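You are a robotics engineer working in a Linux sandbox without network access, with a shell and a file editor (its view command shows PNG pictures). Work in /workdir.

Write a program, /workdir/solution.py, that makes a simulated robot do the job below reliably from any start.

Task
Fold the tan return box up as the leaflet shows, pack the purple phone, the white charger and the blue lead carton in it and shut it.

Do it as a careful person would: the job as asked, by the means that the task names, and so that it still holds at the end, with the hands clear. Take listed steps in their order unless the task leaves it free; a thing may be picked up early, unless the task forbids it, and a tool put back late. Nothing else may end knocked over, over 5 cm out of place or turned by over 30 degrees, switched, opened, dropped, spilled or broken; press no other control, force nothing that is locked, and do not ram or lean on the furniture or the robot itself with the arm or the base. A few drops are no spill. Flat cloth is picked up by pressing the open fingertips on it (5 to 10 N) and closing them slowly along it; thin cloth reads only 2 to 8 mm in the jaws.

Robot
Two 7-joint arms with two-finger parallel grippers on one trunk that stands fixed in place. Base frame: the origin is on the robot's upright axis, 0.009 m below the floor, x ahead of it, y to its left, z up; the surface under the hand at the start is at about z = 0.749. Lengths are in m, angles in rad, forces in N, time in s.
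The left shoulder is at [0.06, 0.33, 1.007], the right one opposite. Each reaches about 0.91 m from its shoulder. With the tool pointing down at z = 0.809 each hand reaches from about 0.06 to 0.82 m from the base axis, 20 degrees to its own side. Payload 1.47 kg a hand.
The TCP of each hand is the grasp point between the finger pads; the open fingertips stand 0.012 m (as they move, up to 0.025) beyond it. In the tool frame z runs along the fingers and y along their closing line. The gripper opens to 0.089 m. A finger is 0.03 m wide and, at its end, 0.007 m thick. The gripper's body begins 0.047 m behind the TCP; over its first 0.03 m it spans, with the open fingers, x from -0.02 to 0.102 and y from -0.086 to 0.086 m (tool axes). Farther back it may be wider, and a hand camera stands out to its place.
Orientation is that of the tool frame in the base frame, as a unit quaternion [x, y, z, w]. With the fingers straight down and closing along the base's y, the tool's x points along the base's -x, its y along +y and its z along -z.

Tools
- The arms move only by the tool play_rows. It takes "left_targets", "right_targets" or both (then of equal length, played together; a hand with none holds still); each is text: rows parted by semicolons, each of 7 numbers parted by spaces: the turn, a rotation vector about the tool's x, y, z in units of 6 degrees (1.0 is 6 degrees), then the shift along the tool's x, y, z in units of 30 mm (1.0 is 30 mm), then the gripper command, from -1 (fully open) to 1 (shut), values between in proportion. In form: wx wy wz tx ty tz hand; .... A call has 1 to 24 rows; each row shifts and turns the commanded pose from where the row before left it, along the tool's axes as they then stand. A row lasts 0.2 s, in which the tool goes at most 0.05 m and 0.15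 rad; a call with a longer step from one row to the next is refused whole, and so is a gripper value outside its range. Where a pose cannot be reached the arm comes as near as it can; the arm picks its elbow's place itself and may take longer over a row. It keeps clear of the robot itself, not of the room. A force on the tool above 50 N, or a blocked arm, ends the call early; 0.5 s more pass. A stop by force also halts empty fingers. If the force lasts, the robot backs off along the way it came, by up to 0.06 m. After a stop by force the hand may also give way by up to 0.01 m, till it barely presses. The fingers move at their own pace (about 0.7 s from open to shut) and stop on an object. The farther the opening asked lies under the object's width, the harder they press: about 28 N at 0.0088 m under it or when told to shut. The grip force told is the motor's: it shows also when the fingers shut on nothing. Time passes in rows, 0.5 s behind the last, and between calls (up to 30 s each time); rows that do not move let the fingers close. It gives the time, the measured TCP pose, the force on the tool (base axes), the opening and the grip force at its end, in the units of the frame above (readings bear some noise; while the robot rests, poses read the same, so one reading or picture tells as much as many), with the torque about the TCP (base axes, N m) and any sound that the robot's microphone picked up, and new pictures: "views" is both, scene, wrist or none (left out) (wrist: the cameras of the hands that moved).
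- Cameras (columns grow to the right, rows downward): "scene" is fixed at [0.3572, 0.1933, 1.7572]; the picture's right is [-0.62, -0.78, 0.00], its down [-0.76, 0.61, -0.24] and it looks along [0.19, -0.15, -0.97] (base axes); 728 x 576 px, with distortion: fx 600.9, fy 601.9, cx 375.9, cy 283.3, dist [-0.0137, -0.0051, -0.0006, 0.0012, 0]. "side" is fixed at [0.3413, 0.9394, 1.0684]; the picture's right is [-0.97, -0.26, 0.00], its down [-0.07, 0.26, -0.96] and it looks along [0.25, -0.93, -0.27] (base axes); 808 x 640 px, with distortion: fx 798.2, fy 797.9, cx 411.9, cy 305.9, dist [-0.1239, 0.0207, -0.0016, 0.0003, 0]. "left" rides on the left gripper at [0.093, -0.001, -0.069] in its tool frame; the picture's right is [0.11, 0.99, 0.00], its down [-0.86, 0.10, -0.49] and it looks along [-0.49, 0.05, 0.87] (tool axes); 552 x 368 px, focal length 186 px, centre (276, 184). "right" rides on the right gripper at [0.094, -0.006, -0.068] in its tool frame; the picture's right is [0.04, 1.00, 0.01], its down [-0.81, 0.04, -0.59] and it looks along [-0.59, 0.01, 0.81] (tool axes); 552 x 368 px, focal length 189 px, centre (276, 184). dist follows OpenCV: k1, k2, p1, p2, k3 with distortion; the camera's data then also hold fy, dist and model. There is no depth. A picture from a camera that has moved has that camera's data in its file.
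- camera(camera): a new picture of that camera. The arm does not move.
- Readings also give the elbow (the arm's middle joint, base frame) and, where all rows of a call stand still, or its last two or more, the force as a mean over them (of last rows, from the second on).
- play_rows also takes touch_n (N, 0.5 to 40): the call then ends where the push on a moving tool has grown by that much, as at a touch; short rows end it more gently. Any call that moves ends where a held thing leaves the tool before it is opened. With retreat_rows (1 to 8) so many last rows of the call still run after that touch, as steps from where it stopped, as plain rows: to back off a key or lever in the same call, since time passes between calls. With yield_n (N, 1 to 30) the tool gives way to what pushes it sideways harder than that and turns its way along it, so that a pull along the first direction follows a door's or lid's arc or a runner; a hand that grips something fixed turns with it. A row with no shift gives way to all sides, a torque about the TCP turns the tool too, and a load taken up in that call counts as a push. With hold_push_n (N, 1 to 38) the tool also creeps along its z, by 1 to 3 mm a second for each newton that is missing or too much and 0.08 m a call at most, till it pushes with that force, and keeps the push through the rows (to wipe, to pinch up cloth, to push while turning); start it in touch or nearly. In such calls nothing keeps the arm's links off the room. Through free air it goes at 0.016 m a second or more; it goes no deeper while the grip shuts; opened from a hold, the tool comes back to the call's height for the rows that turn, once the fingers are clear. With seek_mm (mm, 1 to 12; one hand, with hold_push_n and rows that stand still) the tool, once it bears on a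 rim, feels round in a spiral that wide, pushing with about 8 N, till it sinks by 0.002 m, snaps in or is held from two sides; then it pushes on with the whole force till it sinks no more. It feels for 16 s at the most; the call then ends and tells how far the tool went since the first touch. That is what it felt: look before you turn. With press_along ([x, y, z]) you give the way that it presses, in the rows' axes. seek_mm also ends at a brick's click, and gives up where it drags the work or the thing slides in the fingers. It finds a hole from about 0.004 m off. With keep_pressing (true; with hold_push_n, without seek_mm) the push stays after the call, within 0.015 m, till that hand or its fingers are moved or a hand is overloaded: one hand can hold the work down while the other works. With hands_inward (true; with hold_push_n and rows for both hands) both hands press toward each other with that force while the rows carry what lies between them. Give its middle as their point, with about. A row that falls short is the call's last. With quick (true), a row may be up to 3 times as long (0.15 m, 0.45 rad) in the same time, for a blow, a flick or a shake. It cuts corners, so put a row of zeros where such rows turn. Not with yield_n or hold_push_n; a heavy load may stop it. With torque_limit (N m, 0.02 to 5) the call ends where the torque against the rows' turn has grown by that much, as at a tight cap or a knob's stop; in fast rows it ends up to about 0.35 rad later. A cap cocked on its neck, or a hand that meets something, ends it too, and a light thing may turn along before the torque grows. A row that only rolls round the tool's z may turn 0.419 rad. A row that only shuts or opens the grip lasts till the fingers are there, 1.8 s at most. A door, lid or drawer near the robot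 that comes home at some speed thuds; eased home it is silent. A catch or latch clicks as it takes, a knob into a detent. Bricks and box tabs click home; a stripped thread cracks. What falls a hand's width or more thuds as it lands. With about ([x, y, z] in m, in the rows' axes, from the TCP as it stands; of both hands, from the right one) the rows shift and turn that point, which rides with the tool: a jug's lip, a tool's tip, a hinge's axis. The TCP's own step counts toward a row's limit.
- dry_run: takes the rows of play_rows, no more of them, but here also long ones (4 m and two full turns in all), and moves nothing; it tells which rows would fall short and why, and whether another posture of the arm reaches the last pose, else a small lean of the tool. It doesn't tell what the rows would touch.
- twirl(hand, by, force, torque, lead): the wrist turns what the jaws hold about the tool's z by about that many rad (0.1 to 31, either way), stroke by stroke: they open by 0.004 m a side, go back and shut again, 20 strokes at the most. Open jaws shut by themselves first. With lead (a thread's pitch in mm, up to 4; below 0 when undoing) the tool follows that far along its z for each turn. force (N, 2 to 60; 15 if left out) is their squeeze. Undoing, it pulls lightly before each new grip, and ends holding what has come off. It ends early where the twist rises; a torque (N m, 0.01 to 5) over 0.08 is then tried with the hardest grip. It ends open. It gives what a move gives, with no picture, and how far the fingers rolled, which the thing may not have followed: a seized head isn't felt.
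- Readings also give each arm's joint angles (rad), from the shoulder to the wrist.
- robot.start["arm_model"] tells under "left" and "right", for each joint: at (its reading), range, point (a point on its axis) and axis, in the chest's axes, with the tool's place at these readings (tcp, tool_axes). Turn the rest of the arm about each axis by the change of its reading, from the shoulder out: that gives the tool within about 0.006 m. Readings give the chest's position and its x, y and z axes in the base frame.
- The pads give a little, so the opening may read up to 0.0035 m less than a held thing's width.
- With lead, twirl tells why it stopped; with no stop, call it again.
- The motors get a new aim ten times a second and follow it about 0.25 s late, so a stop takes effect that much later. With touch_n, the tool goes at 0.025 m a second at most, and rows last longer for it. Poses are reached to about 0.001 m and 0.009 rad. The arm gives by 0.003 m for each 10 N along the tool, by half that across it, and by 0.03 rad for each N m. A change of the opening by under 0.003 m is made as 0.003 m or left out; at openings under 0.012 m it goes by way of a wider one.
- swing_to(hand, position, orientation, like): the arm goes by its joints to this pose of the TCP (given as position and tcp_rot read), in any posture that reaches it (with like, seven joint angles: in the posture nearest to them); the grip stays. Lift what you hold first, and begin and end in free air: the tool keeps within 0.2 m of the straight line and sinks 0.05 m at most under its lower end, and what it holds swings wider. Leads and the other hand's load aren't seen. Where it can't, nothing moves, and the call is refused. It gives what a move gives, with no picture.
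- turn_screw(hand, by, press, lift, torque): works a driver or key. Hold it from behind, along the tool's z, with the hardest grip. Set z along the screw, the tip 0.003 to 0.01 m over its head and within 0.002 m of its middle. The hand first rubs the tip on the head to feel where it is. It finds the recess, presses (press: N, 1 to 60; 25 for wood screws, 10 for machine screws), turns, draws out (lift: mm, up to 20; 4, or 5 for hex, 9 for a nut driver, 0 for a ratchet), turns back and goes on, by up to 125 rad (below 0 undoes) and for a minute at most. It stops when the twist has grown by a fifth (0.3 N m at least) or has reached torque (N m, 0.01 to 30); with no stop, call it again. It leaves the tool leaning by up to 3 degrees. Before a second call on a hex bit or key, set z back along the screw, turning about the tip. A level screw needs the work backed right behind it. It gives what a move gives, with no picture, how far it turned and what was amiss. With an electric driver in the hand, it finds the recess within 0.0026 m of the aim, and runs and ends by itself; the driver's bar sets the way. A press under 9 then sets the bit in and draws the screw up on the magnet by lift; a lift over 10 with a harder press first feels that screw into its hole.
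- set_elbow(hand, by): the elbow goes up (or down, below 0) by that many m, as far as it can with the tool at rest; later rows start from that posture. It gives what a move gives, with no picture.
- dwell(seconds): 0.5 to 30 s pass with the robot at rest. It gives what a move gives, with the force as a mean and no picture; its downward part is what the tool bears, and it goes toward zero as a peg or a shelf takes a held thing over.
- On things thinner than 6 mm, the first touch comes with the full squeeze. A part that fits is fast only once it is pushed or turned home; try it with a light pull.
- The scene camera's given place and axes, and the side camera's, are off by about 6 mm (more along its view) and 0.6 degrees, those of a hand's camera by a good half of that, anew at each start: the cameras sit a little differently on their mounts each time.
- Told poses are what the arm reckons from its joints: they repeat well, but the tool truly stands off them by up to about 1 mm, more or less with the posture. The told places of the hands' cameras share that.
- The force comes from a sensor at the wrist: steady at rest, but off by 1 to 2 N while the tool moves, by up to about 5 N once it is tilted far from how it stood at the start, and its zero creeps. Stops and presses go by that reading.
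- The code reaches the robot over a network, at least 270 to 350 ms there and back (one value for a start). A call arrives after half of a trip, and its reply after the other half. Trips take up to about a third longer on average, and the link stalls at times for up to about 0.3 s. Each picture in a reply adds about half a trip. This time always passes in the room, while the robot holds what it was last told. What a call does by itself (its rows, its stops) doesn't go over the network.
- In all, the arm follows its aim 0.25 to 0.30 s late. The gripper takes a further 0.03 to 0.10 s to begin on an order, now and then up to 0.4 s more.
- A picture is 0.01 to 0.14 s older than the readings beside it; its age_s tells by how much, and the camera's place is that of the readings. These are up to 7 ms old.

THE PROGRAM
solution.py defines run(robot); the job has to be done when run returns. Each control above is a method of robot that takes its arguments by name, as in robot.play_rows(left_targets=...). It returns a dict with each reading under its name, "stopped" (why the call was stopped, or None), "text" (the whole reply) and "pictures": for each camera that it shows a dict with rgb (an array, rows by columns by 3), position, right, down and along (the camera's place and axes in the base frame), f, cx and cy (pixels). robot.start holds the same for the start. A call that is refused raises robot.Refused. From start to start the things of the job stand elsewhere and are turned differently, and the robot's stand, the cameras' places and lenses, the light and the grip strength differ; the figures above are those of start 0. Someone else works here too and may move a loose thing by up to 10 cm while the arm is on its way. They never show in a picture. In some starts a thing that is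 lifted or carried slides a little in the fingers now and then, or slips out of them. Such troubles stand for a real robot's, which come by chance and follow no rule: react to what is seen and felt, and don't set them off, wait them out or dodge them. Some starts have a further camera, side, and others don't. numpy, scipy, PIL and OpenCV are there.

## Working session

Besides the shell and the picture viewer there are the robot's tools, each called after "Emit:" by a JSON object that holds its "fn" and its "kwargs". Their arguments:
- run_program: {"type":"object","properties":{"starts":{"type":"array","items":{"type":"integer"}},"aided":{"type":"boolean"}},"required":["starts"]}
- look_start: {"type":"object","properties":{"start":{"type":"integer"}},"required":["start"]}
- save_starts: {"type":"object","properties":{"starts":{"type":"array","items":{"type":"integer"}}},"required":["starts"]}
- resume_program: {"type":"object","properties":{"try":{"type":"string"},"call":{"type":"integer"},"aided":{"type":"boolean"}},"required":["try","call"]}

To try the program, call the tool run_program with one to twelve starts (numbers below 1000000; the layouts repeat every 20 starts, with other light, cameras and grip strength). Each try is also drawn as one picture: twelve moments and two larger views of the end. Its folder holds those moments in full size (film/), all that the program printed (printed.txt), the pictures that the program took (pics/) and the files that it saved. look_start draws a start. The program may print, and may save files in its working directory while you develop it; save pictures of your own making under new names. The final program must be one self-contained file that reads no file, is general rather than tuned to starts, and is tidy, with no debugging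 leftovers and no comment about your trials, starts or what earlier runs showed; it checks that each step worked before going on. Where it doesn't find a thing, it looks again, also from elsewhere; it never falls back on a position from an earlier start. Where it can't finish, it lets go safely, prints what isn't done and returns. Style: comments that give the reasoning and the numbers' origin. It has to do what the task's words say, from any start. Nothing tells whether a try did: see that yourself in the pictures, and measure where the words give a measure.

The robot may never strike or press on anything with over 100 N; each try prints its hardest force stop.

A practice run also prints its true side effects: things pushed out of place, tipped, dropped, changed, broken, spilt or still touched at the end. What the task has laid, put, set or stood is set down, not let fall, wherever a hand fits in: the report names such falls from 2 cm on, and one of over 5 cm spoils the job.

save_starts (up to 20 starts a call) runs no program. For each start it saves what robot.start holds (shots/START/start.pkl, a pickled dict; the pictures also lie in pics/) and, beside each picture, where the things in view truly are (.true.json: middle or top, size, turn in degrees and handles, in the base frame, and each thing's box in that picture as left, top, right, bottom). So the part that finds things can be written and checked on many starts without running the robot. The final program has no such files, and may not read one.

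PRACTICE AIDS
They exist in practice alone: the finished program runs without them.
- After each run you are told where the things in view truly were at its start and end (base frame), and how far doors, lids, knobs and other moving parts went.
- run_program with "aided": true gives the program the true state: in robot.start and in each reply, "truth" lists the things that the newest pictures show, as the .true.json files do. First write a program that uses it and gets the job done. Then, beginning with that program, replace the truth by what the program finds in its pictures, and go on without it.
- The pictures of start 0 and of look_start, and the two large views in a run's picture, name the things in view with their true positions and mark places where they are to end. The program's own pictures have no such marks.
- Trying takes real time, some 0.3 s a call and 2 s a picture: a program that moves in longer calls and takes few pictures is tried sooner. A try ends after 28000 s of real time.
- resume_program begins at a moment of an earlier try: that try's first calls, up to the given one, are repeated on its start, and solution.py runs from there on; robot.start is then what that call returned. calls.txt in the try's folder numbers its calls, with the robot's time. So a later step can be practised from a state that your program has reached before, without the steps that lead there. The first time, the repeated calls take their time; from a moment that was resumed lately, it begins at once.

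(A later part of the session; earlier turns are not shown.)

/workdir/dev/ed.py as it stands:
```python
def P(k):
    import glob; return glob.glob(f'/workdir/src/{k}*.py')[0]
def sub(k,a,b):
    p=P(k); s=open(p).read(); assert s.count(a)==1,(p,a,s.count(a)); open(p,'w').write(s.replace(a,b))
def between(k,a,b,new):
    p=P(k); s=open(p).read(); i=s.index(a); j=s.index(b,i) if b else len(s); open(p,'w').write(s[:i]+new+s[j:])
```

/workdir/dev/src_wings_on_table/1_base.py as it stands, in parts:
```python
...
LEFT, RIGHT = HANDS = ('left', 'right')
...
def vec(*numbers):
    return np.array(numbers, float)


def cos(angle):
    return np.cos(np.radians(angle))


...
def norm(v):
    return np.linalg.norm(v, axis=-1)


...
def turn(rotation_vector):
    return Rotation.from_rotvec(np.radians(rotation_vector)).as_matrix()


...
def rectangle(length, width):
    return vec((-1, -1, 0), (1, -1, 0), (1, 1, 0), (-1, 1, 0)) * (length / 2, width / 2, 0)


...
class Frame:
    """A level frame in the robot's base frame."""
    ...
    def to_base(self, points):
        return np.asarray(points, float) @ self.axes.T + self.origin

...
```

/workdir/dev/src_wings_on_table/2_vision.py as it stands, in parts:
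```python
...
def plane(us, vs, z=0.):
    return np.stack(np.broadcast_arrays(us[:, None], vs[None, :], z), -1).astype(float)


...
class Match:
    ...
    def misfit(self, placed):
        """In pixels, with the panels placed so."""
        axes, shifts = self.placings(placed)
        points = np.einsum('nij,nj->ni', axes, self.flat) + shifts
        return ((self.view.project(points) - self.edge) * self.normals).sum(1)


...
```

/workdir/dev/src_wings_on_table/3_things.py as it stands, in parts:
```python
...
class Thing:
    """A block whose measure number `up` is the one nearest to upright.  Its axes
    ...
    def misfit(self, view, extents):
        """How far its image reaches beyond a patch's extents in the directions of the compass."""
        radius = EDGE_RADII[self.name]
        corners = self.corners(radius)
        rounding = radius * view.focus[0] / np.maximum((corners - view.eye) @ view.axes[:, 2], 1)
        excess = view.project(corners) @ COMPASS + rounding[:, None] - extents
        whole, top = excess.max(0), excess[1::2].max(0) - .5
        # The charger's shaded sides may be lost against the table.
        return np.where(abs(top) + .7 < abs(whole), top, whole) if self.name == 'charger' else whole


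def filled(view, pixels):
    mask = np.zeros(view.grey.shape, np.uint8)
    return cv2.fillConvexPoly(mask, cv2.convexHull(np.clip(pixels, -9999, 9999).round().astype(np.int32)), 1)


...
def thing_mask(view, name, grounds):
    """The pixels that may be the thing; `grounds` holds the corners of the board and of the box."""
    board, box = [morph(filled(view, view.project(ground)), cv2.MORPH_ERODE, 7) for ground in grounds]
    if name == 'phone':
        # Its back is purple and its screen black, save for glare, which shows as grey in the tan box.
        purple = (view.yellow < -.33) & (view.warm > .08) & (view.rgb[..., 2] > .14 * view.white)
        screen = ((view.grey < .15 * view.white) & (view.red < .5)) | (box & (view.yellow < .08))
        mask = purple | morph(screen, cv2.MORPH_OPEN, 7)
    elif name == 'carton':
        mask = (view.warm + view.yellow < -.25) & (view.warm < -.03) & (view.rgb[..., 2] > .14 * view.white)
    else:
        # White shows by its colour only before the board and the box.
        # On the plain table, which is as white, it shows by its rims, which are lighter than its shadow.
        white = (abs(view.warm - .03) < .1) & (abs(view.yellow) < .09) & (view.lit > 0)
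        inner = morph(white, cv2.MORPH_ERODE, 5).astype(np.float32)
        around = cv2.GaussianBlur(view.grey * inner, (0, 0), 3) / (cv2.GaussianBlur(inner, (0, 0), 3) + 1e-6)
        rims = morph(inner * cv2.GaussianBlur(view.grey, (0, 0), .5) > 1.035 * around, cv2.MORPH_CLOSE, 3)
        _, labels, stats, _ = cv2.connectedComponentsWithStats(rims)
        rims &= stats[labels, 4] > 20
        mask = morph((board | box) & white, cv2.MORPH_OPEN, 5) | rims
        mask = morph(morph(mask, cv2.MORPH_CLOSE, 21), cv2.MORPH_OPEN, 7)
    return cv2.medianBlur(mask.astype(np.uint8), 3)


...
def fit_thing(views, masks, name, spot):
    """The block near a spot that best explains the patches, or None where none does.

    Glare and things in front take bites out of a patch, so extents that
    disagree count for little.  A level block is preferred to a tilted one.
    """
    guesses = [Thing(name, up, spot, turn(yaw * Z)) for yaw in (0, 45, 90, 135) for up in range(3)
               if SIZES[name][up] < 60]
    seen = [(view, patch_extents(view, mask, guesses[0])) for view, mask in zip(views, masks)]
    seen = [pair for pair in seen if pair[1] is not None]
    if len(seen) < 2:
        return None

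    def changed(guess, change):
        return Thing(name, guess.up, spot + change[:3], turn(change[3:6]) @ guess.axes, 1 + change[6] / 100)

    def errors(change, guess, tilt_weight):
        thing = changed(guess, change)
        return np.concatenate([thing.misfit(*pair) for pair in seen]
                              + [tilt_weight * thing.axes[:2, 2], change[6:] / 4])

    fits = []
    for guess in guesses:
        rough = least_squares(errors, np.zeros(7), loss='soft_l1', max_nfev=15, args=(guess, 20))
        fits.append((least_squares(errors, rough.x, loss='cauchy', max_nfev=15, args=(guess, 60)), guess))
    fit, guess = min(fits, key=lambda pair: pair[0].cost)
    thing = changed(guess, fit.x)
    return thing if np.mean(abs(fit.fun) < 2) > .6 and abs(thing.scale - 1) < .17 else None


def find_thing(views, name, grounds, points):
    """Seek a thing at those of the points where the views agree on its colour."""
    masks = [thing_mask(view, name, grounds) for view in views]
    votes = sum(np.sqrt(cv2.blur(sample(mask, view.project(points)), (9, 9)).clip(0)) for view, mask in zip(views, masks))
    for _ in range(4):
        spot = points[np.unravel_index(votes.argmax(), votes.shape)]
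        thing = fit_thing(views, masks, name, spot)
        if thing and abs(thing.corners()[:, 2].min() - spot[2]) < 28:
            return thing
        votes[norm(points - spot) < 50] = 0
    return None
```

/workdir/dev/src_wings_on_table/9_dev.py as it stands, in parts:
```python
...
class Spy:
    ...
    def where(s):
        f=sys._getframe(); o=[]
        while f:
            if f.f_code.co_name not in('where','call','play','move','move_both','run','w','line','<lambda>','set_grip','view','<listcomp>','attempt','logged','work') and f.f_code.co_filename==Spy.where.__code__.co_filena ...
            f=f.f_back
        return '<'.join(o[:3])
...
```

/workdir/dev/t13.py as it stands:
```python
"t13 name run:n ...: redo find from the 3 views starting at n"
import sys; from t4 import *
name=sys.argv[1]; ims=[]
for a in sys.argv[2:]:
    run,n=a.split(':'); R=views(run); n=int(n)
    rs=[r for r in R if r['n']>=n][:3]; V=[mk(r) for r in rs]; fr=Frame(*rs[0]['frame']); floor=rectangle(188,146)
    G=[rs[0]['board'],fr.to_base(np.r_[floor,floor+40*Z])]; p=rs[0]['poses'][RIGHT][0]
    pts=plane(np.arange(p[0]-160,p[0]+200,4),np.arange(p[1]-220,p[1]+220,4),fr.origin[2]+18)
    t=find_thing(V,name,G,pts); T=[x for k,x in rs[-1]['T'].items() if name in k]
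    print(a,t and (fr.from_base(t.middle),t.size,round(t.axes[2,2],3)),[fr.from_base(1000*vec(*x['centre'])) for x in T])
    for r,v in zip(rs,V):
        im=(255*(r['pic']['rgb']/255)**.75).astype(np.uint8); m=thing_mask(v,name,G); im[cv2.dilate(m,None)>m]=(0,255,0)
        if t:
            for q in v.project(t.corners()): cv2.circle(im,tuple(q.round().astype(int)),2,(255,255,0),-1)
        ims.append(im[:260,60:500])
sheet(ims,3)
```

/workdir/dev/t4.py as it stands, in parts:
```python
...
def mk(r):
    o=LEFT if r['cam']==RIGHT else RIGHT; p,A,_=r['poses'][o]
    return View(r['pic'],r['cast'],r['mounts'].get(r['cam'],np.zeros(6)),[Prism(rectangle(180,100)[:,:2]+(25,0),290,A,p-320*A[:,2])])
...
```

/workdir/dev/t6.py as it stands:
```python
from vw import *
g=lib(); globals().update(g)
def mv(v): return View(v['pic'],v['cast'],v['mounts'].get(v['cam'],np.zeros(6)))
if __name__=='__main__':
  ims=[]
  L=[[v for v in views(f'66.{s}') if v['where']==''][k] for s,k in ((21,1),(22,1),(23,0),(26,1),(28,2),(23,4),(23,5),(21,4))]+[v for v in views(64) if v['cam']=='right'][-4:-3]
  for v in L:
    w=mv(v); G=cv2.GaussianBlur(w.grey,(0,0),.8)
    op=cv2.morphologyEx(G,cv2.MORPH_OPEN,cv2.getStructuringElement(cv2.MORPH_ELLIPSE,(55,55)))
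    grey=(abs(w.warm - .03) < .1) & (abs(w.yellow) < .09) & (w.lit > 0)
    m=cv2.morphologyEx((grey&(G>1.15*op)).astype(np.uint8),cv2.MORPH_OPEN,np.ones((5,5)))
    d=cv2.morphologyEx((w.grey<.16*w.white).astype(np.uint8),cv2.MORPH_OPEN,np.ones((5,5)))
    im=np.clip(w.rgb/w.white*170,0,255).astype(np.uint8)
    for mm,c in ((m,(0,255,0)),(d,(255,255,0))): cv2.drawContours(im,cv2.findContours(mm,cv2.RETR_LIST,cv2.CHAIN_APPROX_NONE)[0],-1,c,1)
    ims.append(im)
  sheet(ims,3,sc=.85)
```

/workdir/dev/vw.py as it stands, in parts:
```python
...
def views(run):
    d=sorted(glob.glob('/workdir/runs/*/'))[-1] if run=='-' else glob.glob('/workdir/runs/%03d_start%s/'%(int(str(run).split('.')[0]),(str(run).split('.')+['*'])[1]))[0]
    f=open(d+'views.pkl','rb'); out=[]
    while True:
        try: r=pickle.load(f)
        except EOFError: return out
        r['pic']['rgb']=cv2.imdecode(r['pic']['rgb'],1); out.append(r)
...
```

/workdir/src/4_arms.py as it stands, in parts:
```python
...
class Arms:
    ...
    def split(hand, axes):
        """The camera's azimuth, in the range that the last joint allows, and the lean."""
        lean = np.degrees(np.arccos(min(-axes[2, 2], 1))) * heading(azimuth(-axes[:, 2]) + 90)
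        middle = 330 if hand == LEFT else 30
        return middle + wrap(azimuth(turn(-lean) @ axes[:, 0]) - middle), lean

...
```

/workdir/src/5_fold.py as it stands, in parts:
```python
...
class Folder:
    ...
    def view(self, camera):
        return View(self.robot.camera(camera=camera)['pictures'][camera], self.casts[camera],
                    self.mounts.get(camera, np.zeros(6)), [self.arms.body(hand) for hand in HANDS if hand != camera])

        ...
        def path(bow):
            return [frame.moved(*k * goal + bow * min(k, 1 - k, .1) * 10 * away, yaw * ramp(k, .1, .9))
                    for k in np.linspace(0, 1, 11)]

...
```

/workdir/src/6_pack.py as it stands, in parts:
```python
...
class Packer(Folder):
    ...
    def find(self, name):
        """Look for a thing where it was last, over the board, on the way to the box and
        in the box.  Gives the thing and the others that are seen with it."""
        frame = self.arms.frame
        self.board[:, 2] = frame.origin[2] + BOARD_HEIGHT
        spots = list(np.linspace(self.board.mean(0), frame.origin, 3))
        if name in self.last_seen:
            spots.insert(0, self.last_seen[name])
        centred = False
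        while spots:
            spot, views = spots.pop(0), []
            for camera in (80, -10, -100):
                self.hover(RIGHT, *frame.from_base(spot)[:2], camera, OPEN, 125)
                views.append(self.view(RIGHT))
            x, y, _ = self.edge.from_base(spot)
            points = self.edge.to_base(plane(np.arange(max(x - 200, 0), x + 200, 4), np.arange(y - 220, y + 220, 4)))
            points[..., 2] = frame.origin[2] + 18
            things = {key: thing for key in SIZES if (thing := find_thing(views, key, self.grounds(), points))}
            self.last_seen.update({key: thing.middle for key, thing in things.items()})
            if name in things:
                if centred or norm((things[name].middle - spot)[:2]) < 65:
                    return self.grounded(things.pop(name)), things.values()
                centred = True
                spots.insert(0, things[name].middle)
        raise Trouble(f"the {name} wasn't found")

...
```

View /workdir/dev/a.png

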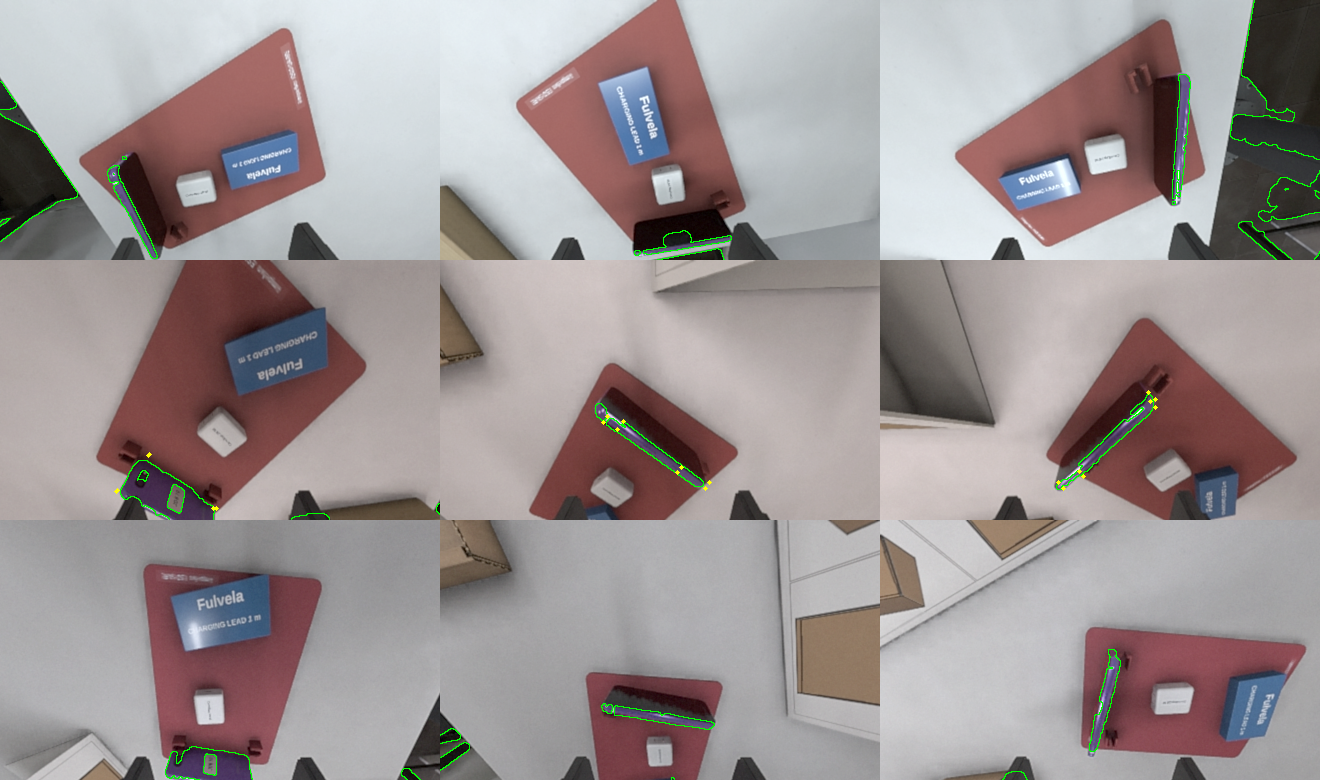

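```bash
cd /workdir/dev && cat > t14.py <<'E'
from t4 import *
for a,pts in (('77.39:304',[[(140,190),(150,215),(178,232),(230,110)],[(215,222),(265,222),(282,198),(150,110)],[(285,110),(280,160),(255,78),(200,110)]]),
              ('77.26:265',[[(128,192),(200,110)],[(220,160),(250,185),(200,185),(150,200)],[(215,165),(185,200),(275,122),(330,190)]]),
              ('77.17:267',[[(180,222),(250,160)],[(200,178),(240,185),(200,205),(180,240)],[(300,200)]])):
    run,n=a.split(':'); rs=[r for r in views(run) if r['n']>=int(n)][:3]
    for r,P in zip(rs,pts):
        v=mk(r); print(a,'board %.2f'%(np.median(v.grey[v.red>.9])/v.white),*['[%.2f w%.2f y%.2f]'%(v.grey[y,x+60]/v.white,v.warm[y,x+60],v.yellow[y,x+60]) for x,y in P])
E
python3 t14.py; cat vw.py | head -20; sed -n 1,30p t7.py | cut -c1-220
```

```text
77.39:304 board 0.41 [0.07 w0.89 y0.10] [0.07 w0.92 y0.02] [0.14 w0.79 y0.12] [0.48 w0.61 y0.05]
77.39:304 board 0.45 [0.03 w0.68 y-0.02] [0.04 w0.74 y0.06] [0.20 w0.77 y0.14] [0.48 w0.57 y0.04]
77.39:304 board 0.38 [0.09 w0.85 y0.09] [0.10 w0.90 y0.14] [0.17 w0.65 y0.03] [0.41 w0.60 y0.05]
77.26:265 board 0.37 [0.29 w0.74 y0.04] [0.37 w0.63 y0.02]
77.26:265 board 0.34 [0.26 w0.63 y0.01] [0.25 w0.66 y0.02] [0.38 w0.32 y-0.55] [0.34 w0.70 y0.03]
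77.26:265 board 0.34 [0.10 w0.99 y0.07] [0.16 w0.88 y0.03] [0.19 w0.66 y0.03] [0.34 w0.69 y0.04]
77.17:267 board 0.44 [0.24 w0.96 y-0.16] [0.45 w0.72 y-0.13]
77.17:267 board 0.40 [0.15 w0.31 y-0.04] [0.10 w1.22 y-0.33] [0.39 w0.79 y-0.11] [0.42 w0.79 y-0.09]
77.17:267 board 0.42 [0.40 w0.76 y-0.10]
import pickle,glob,cv2,numpy as np
def views(run):
    d=sorted(glob.glob('/workdir/runs/*/'))[-1] if run=='-' else glob.glob('/workdir/runs/%03d_start%s/'%(int(str(run).split('.')[0]),(str(run).split('.')+['*'])[1]))[0]
    f=open(d+'views.pkl','rb'); out=[]
    while True:
        try: r=pickle.load(f)
        except EOFError: return out
        r['pic']['rgb']=cv2.imdecode(r['pic']['rgb'],1); out.append(r)
def sheet(ims,cols=3,name='/workdir/dev/a.png',sc=1):
    ims=[cv2.resize(np.ascontiguousarray(i),None,fx=sc,fy=sc,interpolation=cv2.INTER_CUBIC if sc>1 else cv2.INTER_AREA) for i in ims]
    h=max(i.shape[0] for i in ims); w=max(i.shape[1] for i in ims); cols=min(cols,len(ims))
    o=np.zeros((h*-(-len(ims)//cols),w*cols,3),np.uint8)
    for k,i in enumerate(ims): o[k//cols*h:k//cols*h+i.shape[0],k%cols*w:k%cols*w+i.shape[1]]=i if i.ndim==3 else i[...,None]
    cv2.imwrite(name,o[...,::-1])
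def lib():
    g={}; exec(''.join(open(f).read() for f in sorted(glob.glob('/workdir/src/[1-8]_*.py'))),g); return g
import sys,time
from t6 import *
np.set_printoptions(precision=1,suppress=True,linewidth=200)
def draw(w,m,t,crop=90):
    im=np.clip(w.rgb/w.white*170,0,255).astype(np.uint8); im=cv2.resize(im,None,fx=2,fy=2); m2=cv2.resize(m,None,fx=2,fy=2,interpolation=0)
    cv2.drawContours(im,cv2.findContours(m2,cv2.RETR_LIST,cv2.CHAIN_APPROX_NONE)[0],-1,(0,255,0),1); c=np.array([552,368])
    if t:
        P=(w.project(t.corners())*2+.5).round().astype(int); c=P.mean(0).astype(int)
        for i in range(8):
            for b in (1,2,4):
                if i&b: cv2.line(im,tuple(map(int,P[i])),tuple(map(int,P[i^b])),(255,255,0),1)
    c=np.clip(c,crop,(1104-crop,736-crop)); return im[c[1]-crop:c[1]+crop,c[0]-crop:c[0]+crop]
def test(V,name,ims,crop=90):
    W=[mv(v) for v in V]; v=V[-1]; f=Frame(*v['frame']); floor=rectangle(188,146); b=v['board'].copy(); b[:,2]=f.origin[2]+6
    G=[b,f.to_base(np.r_[floor,floor+40*Z])]; s=np.arange(-150.,150,4); pts=np.r_[v['poses']['right'][0][:2],f.origin[2]]+plane(s,s,18)
    t0=time.time(); t=find_thing(W,name,G,pts); T=[x for n,x in v['T'].items() if name in n][0]
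    print(name,'%.1fs'%(time.time()-t0),None if not t else (t.middle-1000*vec(*T['centre']),t.up,'tilt %.0f'%np.degrees(np.arccos(t.axes[2,2])),'yaw %.0f/%.0f'%(azimuth(t.axes[:,0]),T['yaw']),'z',round(np.ptp(t.corners(2
    ims+= [draw(w,thing_mask(w,name,G),t,crop) for w in W]
if __name__=='__main__':
  ims=[]
  for k,name in enumerate(('charger','phone','carton')):
    for s in (21,22,23,26,28):
        test([dict(v,mounts=pickle.load(open('m66.pkl','rb'))[s]) for v in views(f'66.{s}') if v['where']==''][3*k:3*k+3],name,ims if name in sys.argv else [],70 if k==0 else 130)
  test([v for v in views(64) if v['cam']=='right'][-4:-1],'carton',ims if 'carton' in sys.argv else [],130)
  if ims: sheet(ims,6)
```

```bash
cd /workdir && cat > dev/t15.py <<'E'
"regression over all saved find triples"
import sys; from t4 import *
from multiprocessing import Pool
name=sys.argv[1]
def one(d):
    run='%d.%s'%(int(d[14:17]),d.split('start')[1]); out=[]
    try: R=[r for r in views(run) if r['where'].startswith('find')]
    except Exception: return out
    seen=[]
    for k in range(0,len(R)-2,3):
        rs=R[k:k+3]; p=rs[0]['poses'][RIGHT][0]; T=[x for n,x in rs[-1]['T'].items() if name in n]
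        if not T: continue
        c=1000*vec(*T[0]['centre']); dist=norm((c-p)[:2])
        if dist>130 or any(norm(np.r_[p,c]-q)<15 for q in seen): continue
        seen.append(np.r_[p,c])
        V=[mk(r) for r in rs]; fr=Frame(*rs[0]['frame']); floor=rectangle(188,146)
        G=[rs[0]['board'],fr.to_base(np.r_[floor,floor+40*Z])]
        if norm(c-fr.origin)<90 and sum(o[1]=='box' for o in out)>0: continue
        pts=plane(np.arange(max(p[0]-200,fr.origin[0]-100),p[0]+200,4),np.arange(p[1]-220,p[1]+220,4),fr.origin[2]+18)
        t=find_thing(V,name,G,pts)
        out.append((run+':%d'%rs[0]['n'],'box' if norm(c-fr.origin)<90 else 'near' if dist<65 else 'far',t and (norm((t.middle-c)[:2]),(t.middle-c)[2],np.degrees(np.arccos(min(1,t.axes[2,2]))),t.size.max()/1000/max(T[0]['size']))))
    return out
if __name__=='__main__':
    O=sum(Pool(6).map(one,sorted(glob.glob('/workdir/runs/07[0-9]_*')+glob.glob('/workdir/runs/0[89]*_*'))),[])
    bad=[o for o in O if not o[2] or o[2][0]>3 or abs(o[2][1])>4 or o[2][2]>5 or abs(o[2][3]-1)>.07]
    print(len(O),'triples; off:',len(bad))
    for o in bad[:25]: print(o[0],o[1],o[2] and 'xy%.1f z%.1f tilt%.0f sc%.2f'%o[2],end=' | ')
E
cd dev; nproc; time python3 t15.py phone; cd ..; python3 - <<'E'
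import sys; sys.path.insert(0,'dev')
from ed import *
sub(3,"""        # The charger's shaded sides may be lost against the table.
        return np.where(abs(top) + .7 < abs(whole), top, whole) if self.name == 'charger' else whole""","""        # The charger's shaded sides and the phone's mirroring screen may be lost against the ground.
        return whole if self.name == 'carton' else np.where(abs(top) + .7 < abs(whole), top, whole)""")
sub(3,"((view.grey < .15 * view.white) & (view.red < .5))","(view.grey < (.15 - .02 * view.red) * view.white)")
E
cd dev; echo; python3 t15.py phone
```

```text
2
43 triples; off: 14
70.7:237 far xy5.6 z13.0 tilt32 sc0.92 | 70.7:243 near xy9.6 z-1.2 tilt19 sc0.98 | 72.12:274 near xy6.2 z-0.9 tilt13 sc0.97 | 72.27:259 far xy1.1 z2.7 tilt6 sc0.97 | 72.27:265 near xy9.8 z-0.8 tilt20 sc0.98 | 72.3:244 far xy6.2 z3.4 tilt20 sc0.95 | 72.3:250 near xy4.7 z2.8 tilt10 sc0.95 | 72.6:252 far None | 72.6:258 near xy9.4 z-0.5 tilt21 sc0.99 | 77.13:276 near xy5.4 z2.2 tilt15 sc0.95 | 77.13:298 box xy1.7 z4.3 tilt2 sc0.99 | 77.17:269 near None | 77.26:267 near xy9.0 z17.5 tilt60 sc0.83 | 77.39:305 far None | 
43 triples; off: 9
72.12:274 near xy1.0 z-5.8 tilt1 sc1.01 | 72.3:244 far xy1.7 z-4.4 tilt1 sc1.00 | 72.31:249 far xy1.2 z-5.3 tilt3 sc1.01 | 72.5:271 near xy1.8 z-4.8 tilt3 sc1.01 | 72.6:252 far None | 77.13:298 box xy1.7 z4.3 tilt2 sc0.99 | 77.17:269 near None | 77.26:267 near xy3.6 z-3.1 tilt1 sc0.95 | 77.39:305 far xy1.3 z-3.3 tilt6 sc0.97 | 
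real	0m15.350s
user	0m28.393s
sys	0m1.258s
```

```bash
cd /workdir/dev && grep -c "mirroring screen" ../src/3_things.py && sed -i 's/ims.append(im\[:260,60:500\])/ims.append(im[60:330,80:470])/' t13.py && python3 t13.py phone 72.6:252 77.17:269 72.12:274
```

```text
1
72.6:252 None [array([ 243.7, -180.4,   37.7])]
77.17:269 None [array([ 210.4, -224.9,   33.6])]
72.12:274 (array([ 190.1, -267.1,   30.2]), array([128.7,   8.8,  60.2]), np.float64(1.0)) [array([ 189.9, -268. ,   35.9])]
```

View /workdir/dev/a.png

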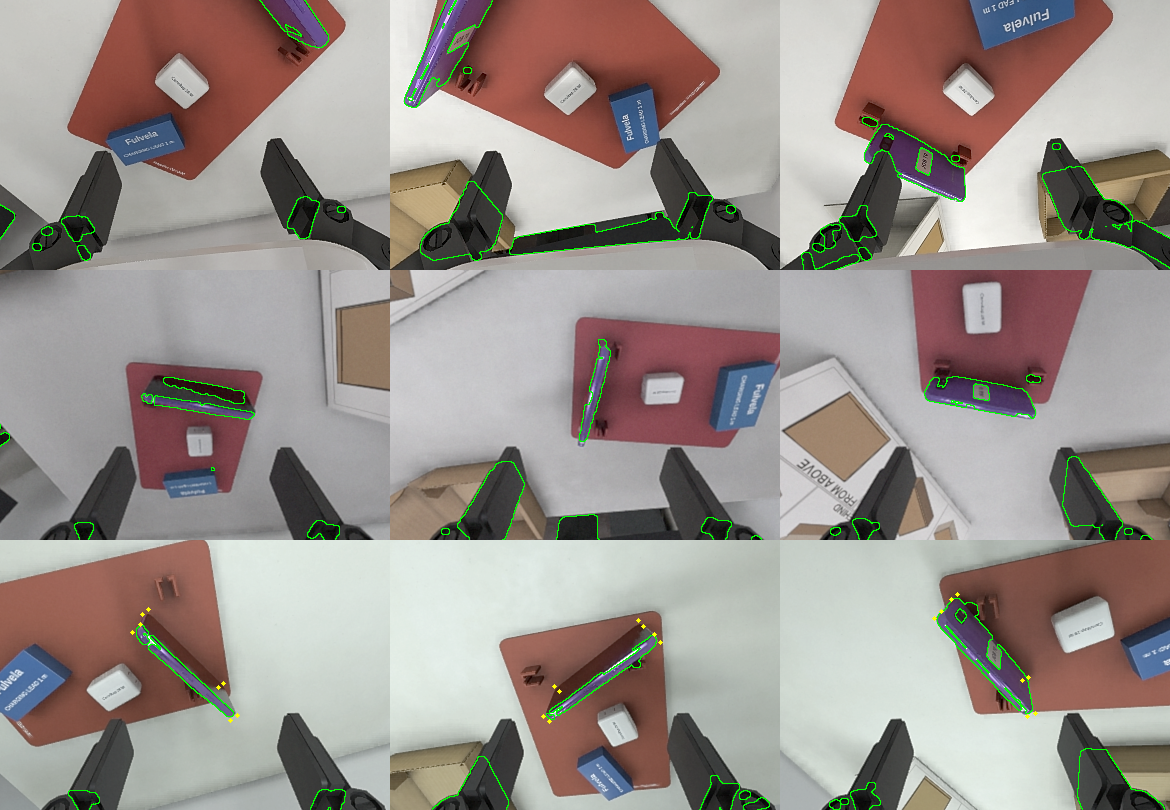

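```bash
cd /workdir/dev && cat > t16.py <<'E'
import sys,glob
import vw
src=''.join(open(f).read() for f in sorted(glob.glob('/workdir/src/[1-8]_*.py')))
src=src.replace("    thing = changed(guess, fit.x)\n","    thing = changed(guess, fit.x)\n    print('   ',len(seen),thing.up,thing.middle-spot,'sc%.2f tilt%.0f in2 %.2f in3 %.2f'%(thing.scale,np.degrees(np.arccos(min(1,thing.axes[2,2]))),np.mean(abs(fit.fun)<2),np.mean(abs(fit.fun)<3)),[round(f.cost) for f,g in fits],[f.nfev for f,g in fits])\n")
def lib():
    g={}; exec(src,g); return g
vw.lib=lib
exec(open('t13.py').read())
E
python3 t16.py phone 72.6:252 77.17:269 77.26:267 72.12:274 | cut -c1-170
```

```text
    3 1 [-25.9   5.6  32.3] sc0.85 tilt17 in2 0.50 in3 0.60 [108, 172, 179, 188, 108, 130, 108, 133] [13, 15, 15, 15, 15, 15, 15, 14]
    3 1 [  2.1 -38.4  32.3] sc0.85 tilt17 in2 0.50 in3 0.60 [108, 168, 109, 172, 108, 148, 108, 150] [15, 15, 15, 15, 15, 15, 15, 15]
    2 1 [-75.2 -91.4  31.4] sc2.14 tilt81 in2 0.39 in3 0.41 [180, 173, 187, 171, 142, 210, 175, 202] [15, 15, 15, 15, 15, 15, 15, 15]
    3 1 [ 14.1 -90.4  32.3] sc0.85 tilt17 in2 0.50 in3 0.60 [108, 193, 135, 155, 108, 187, 108, 145] [15, 13, 15, 15, 15, 15, 15, 15]
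72.6:252 None [array([ 243.7, -180.4,   37.7])]
    3 1 [-21.8   9.6  13.7] sc0.88 tilt3 in2 0.57 in3 0.63 [102, 106, 102, 143, 102, 145, 102, 142] [11, 15, 12, 15, 11, 15, 9, 15]
    3 1 [ 30.2 -18.4  13.7] sc0.88 tilt3 in2 0.57 in3 0.63 [102, 142, 102, 106, 107, 145, 102, 143] [11, 15, 10, 15, 15, 15, 15, 15]
    2 2 [ 24.7 -40.3  54.3] sc0.75 tilt93 in2 0.56 in3 0.71 [77, 66, 89, 69, 75, 58, 69, 66] [15, 15, 15, 15, 15, 15, 15, 15]
    2 2 [ 64.9 -72.5  54.4] sc0.75 tilt93 in2 0.56 in3 0.73 [61, 59, 62, 66, 80, 73, 69, 58] [15, 15, 15, 15, 15, 15, 15, 15]
77.17:269 None [array([ 210.4, -224.9,   33.6])]
    3 1 [-4.4  9.3 15.8] sc1.00 tilt1 in2 0.68 in3 0.78 [70, 85, 70, 85, 70, 76, 70, 77] [10, 15, 15, 15, 9, 15, 9, 15]
77.26:267 (array([ 244.6, -187.5,   33.8]), array([123.9,   8.5,  57.9]), np.float64(1.0)) [array([ 243.7, -184. ,   37. ])]
    3 1 [-4.9 31.2 12.2] sc1.04 tilt1 in2 0.90 in3 0.96 [47, 53, 52, 52, 28, 52, 28, 52] [10, 15, 15, 15, 5, 15, 6, 15]
72.12:274 (array([ 190.1, -267.1,   30.2]), array([128.7,   8.8,  60.2]), np.float64(1.0)) [array([ 189.9, -268. ,   35.9])]
```

```bash
cd /workdir && python3 - <<'E'
import sys; sys.path.insert(0,'dev')
from ed import *
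sub(3,"""        # The charger's shaded sides and the phone's mirroring screen may be lost against the ground.
        return whole if self.name == 'carton' else np.where(abs(top) + .7 < abs(whole), top, whole)""","""        if self.name == 'carton':
            return whole
        # The charger's shaded sides may be lost against the ground, and so may any part of the phone's mirroring screen.
        nearer = np.where(abs(top) + .7 < abs(whole), top, whole)
        return np.where((top * whole < 0) & (self.name == 'phone'), nearer.clip(-1.2, 1.2), nearer)""")
E
cd dev; python3 t15.py phone; echo; python3 t16.py phone 72.6:252 77.17:269 77.26:267 | cut -c1-80 | awk '!s[$0]++' | head -9; sed 's/if dist>130 or/if dist<130 or/; s/bad=\[o for o in O if not o\[2\] or o\[2\]\[0\]>3 .*/bad=[o for o in O if o[2] and o[2][0]>25]/' t15.py > t17.py; python3 t17.py phone; for n in charger carton; do echo; python3 t15.py $n; python3 t17.py $n; done
```

```text
43 triples; off: 9
70.2:248 near xy0.9 z-4.9 tilt0 sc1.01 | 72.12:274 near xy4.2 z-5.8 tilt9 sc1.01 | 72.3:244 far xy1.4 z-4.4 tilt2 sc1.00 | 72.6:252 far xy23.1 z25.4 tilt56 sc0.81 | 77.13:276 near xy2.6 z-4.1 tilt5 sc1.00 | 77.13:298 box xy1.7 z4.3 tilt2 sc0.99 | 77.17:269 near xy7.5 z10.4 tilt145 sc0.96 | 77.24:266 far xy1.0 z-2.9 tilt88 sc0.99 | 77.39:305 far xy6.0 z-4.2 tilt26 sc0.97 | 
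    3 1 [-32.1  -1.2  45.1] sc0.85 tilt56 in2 0.75 in3 0.80 [80, 183, 76, 171, 7
72.6:252 (array([ 234.9, -201.7,   63.1]), array([105.7,   7.2,  49.4]), np.floa
    3 1 [-26.4  10.3   0.8] sc0.91 tilt24 in2 0.65 in3 0.71 [93, 106, 93, 106, 9
    3 1 [ 34.  -11.1  26. ] sc0.91 tilt145 in2 0.77 in3 0.82 [86, 142, 104, 106,
77.17:269 (array([ 216.4, -220.5,   44. ]), array([112.8,   7.7,  52.7]), np.flo
    3 1 [-4.4 10.1 15.5] sc1.01 tilt0 in2 0.77 in3 0.90 [57, 85, 74, 85, 57, 76,
77.26:267 (array([ 244.6, -186.7,   33.5]), array([125. ,   8.6,  58.5]), np.flo
17 triples; off: 6
70.11:272 box xy112.5 z89.0 tilt42 sc0.84 | 70.18:324 box xy368.7 z81.1 tilt26 sc0.98 | 72.1:340 box xy81.9 z64.8 tilt28 sc1.01 | 72.12:305 box xy87.3 z66.2 tilt22 sc0.94 | 72.31:286 box xy85.6 z58.1 tilt83 sc1.08 | 77.13:307 box xy113.0 z68.4 tilt20 sc0.98 | 
53 triples; off: 13
70.11:243 far None | 70.18:289 near xy0.7 z3.3 tilt6 sc1.00 | 70.7:243 far xy0.4 z4.5 tilt18 sc0.97 | 70.7:291 near xy0.9 z0.1 tilt9 sc1.00 | 72.1:303 near xy0.7 z0.7 tilt6 sc1.00 | 72.1:360 box xy1.3 z3.5 tilt8 sc0.99 | 72.27:296 near xy0.6 z0.1 tilt7 sc1.00 | 72.3:281 near xy0.4 z-0.0 tilt7 sc1.00 | 72.6:258 far xy1.7 z1.9 tilt7 sc0.99 | 77.13:270 near xy1.8 z2.9 tilt7 sc0.99 | 77.17:263 near xy1.8 z0.8 tilt6 sc1.01 | 77.17:269 far xy0.4 z4.0 tilt12 sc1.01 | 77.24:304 near xy0.3 z-0.5 tilt6 sc0.99 | 31 triples; off: 4
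70.11:263 far xy330.0 z0.7 tilt110 sc0.96 | 72.12:334 box xy396.5 z11.0 tilt46 sc0.99 | 72.5:293 far xy211.1 z3.9 tilt120 sc1.06 | 72.5:302 far xy211.7 z4.3 tilt118 sc1.18 | 
48 triples; off: 2
70.18:369 box xy1.1 z4.1 tilt2 sc0.97 | 72.1:340 far xy0.6 z1.4 tilt179 sc0.99 | 35 triples; off: 0
```

```bash
cd /workdir && python3 - <<'E'
import sys; sys.path.insert(0,'dev')
from ed import *
between(3,"        if self.name == 'carton':\n            return whole","\n\n\ndef filled","""        # The charger's shaded sides and the phone's mirroring screen may be lost against the ground.
        return whole if self.name == 'carton' else np.where(abs(top) + .7 < abs(whole), top, whole)""")
between(3,"    def changed(guess, change):","\n\n\ndef find_thing",'''    def changed(change, guess, tilted):
        axes = turn(change[3:6] * (tilted, tilted, 1)) @ guess.axes
        return Thing(name, guess.up, spot + change[:3], axes, 1 + change[6] / 100)

    def errors(change, *model):
        return np.concatenate([changed(change, *model).misfit(*pair) for pair in seen] + [change[6:] / 4])

    fits = []
    for model in itertools.product(guesses, (False, True)):
        fit = least_squares(errors, np.zeros(7), loss='soft_l1', max_nfev=15, args=model)
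        fit = least_squares(errors, fit.x, loss='cauchy', max_nfev=15, args=model)
        thing = changed(fit.x, *model)
        if abs(thing.scale - 1) < .17 and thing.axes[2, 2] > cos(50):
            fits.append((fit.cost * (1.6 if model[1] else 1), np.mean(abs(fit.fun) < 2) - .15 * model[1], thing))
    _, agreement, thing = min(fits, key=lambda fit: fit[0], default=(0, 0, None))
    return thing if agreement > .5 else None''')
E
cd dev; for n in phone charger carton; do echo; echo $n; python3 t15.py $n; python3 t17.py $n; done; echo; python3 t7.py | cut -c1-130
```

```text
phone
43 triples; off: 7
70.2:248 near xy0.6 z-4.4 tilt0 sc1.00 | 72.12:274 near xy0.7 z-5.7 tilt0 sc1.00 | 72.3:244 far xy1.9 z-4.4 tilt0 sc1.00 | 77.13:298 box xy1.6 z4.5 tilt0 sc0.99 | 77.17:269 near xy5.8 z1.1 tilt0 sc0.91 | 77.26:267 near xy3.6 z-3.1 tilt0 sc0.95 | 77.39:305 far xy1.7 z-4.1 tilt0 sc0.99 | 17 triples; off: 0

charger
53 triples; off: 5
70.11:243 far None | 70.7:243 far xy0.4 z4.6 tilt19 sc0.97 | 70.7:291 near xy0.9 z0.2 tilt10 sc1.00 | 72.12:325 box xy1.2 z-4.2 tilt0 sc1.06 | 72.27:265 far xy0.3 z0.2 tilt8 sc1.00 | 31 triples; off: 3
72.12:334 box xy405.4 z2.7 tilt0 sc0.94 | 72.5:293 far xy207.4 z9.6 tilt0 sc0.87 | 72.5:337 box xy67.1 z31.9 tilt0 sc1.10 | 
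carton
48 triples; off: 1
70.18:369 box xy1.0 z4.1 tilt0 sc0.97 | 35 triples; off: 0

charger 0.9s (array([ 1.8,  0.4, -1.2]), 2, 'tilt 0', 'yaw 26/27', 'z', 21, 20, array([21.2, 35.2, 42.5]), [21, 36, 43])
charger 0.9s (array([-0.4, -0.3,  0.6]), 2, 'tilt 0', 'yaw 96/96', 'z', 21, 21, array([20.9, 34.6, 41.8]), [21, 35, 43])
charger 0.9s (array([-0.3,  0.1, -0.9]), 2, 'tilt 0', 'yaw 115/116', 'z', 22, 21, array([21.7, 36.1, 43.5]), [21, 36, 44])
charger 0.9s (array([-0.2,  0.8,  2.4]), 2, 'tilt 0', 'yaw 72/-109', 'z', 21, 23, array([21.2, 35.2, 42.5]), [23, 36, 44])
charger 0.9s (array([-0.7,  1.4, -0.9]), 2, 'tilt 0', 'yaw 85/85', 'z', 21, 21, array([21. , 34.9, 42.1]), [21, 34, 42])
phone 0.6s (array([ 2.5,  0.5, -0.9]), 1, 'tilt 0', 'yaw 119/42', 'z', 59, 61, array([  8.6,  58.9, 125.9]), [9, 60, 129])
phone 0.7s (array([-1.7,  1. , -1.6]), 1, 'tilt 0', 'yaw 53/-37', 'z', 62, 63, array([  9. ,  61.7, 131.8]), [9, 63, 134])
phone 0.6s (array([ 0.1, -0.6, -1.3]), 2, 'tilt 0', 'yaw 108/18', 'z', 8, 8, array([  8.4,  57.2, 122.4]), [9, 60, 127])
phone 0.6s (array([0.1, 0.3, 2.2]), 2, 'tilt 12', 'yaw 45/-45', 'z', 34, 36, array([  8.7,  59.6, 127.5]), [9, 61, 130])
phone 0.5s (array([-0.3,  0. ,  0.9]), 2, 'tilt 0', 'yaw 28/118', 'z', 8, 8, array([  8.2,  55.6, 119. ]), [8, 56, 119])
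carton 0.6s (array([0.6, 0.4, 0. ]), 2, 'tilt 12', 'yaw -166/13', 'z', 34, 36, array([17.1, 44.1, 77.8]), [18, 44, 79])
carton 0.5s (array([ 0.2, -0. ,  0.7]), 2, 'tilt 0', 'yaw -46/-46', 'z', 17, 19, array([16.8, 43.4, 76.5]), [19, 43, 77])
carton 0.6s (array([ 0.4, -0.9, -1.7]), 2, 'tilt 8', 'yaw 108/107', 'z', 33, 30, array([19.4, 50.1, 88.3]), [17, 50, 88])
carton 2.8s None
carton 0.6s (array([0.1, 0.4, 0.6]), 2, 'tilt 0', 'yaw 61/62', 'z', 18, 18, array([17.9, 46.3, 81.7]), [18, 46, 82])
carton 0.7s (array([-0.2, -0.4, -2. ]), 2, 'tilt 36', 'yaw 161/161', 'z', 64, 64, array([19.3, 49.8, 87.8]), [18, 49, 87])
```

```bash
cd /workdir/dev && cat > t18.py <<'E'
import sys,glob,vw
src=''.join(open(f).read() for f in sorted(glob.glob('/workdir/src/[1-8]_*.py')))
src=src.replace("    return thing if agreement","    if thing: thing.ag=agreement\n    return thing if agreement")
def lib():
    g={}; exec(src,g); return g
vw.lib=lib
s=open('t15.py').read().replace("if dist>130 or","if").replace("t.size.max()/1000/max(T[0]['size']))","t.ag)")
exec(s[:s.index("    bad=")]+"    print('true',sorted(round(o[2][3],2) for o in O if o[2] and o[2][0]<15)[:8],'false',[(o[0],round(o[2][3],2)) for o in O if o[2] and o[2][0]>15])")
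E
for n in charger carton phone; do python3 t18.py $n | sed 's/np.float64//g'; done
```

```text
true [(0.66), (0.81), (0.82), (0.84), (0.85), (0.91), (0.94), (0.94)] false [('72.5:293', (0.53))]
true [(0.53), (0.66), (0.66), (0.69), (0.74), (0.75), (0.75), (0.75)] false []
true [(0.61), (0.65), (0.69), (0.69), (0.7), (0.72), (0.73), (0.73)] false []
```

```bash
cd /workdir && python3 - <<'E'
import sys; sys.path.insert(0,'dev')
from ed import *
sub(3,"- .15 * model[1], thing))","- .1 * model[1], thing))")
sub(3,"agreement > .5 else","agreement > .57 else")
sub(6,"""            self.last_seen.update({key: thing.middle for key, thing in things.items()})
            if name in things:
""","""            self.last_seen = {key: thing.middle for key, thing in things.items()} | self.last_seen
            if name in things:
                self.last_seen[name] = things[name].middle
""")
E
cd dev; python3 t15.py phone | head -1; cd ..; ./mk e1; sed -n '/def fit_thing/,/^def find_thing/p' src/3_things.py | head -8
```

```text
43 triples; off: 7
def fit_thing(views, masks, name, spot):
    """The block near a spot that best explains the patches, or None where none does.

    Glare and things in front take bites out of a patch, so extents that
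    disagree count for little.  A level block is preferred to a tilted one.
    """
    guesses = [Thing(name, up, spot, turn(yaw * Z)) for yaw in (0, 45, 90, 135) for up in range(3)
               if SIZES[name][up] < 60]
```

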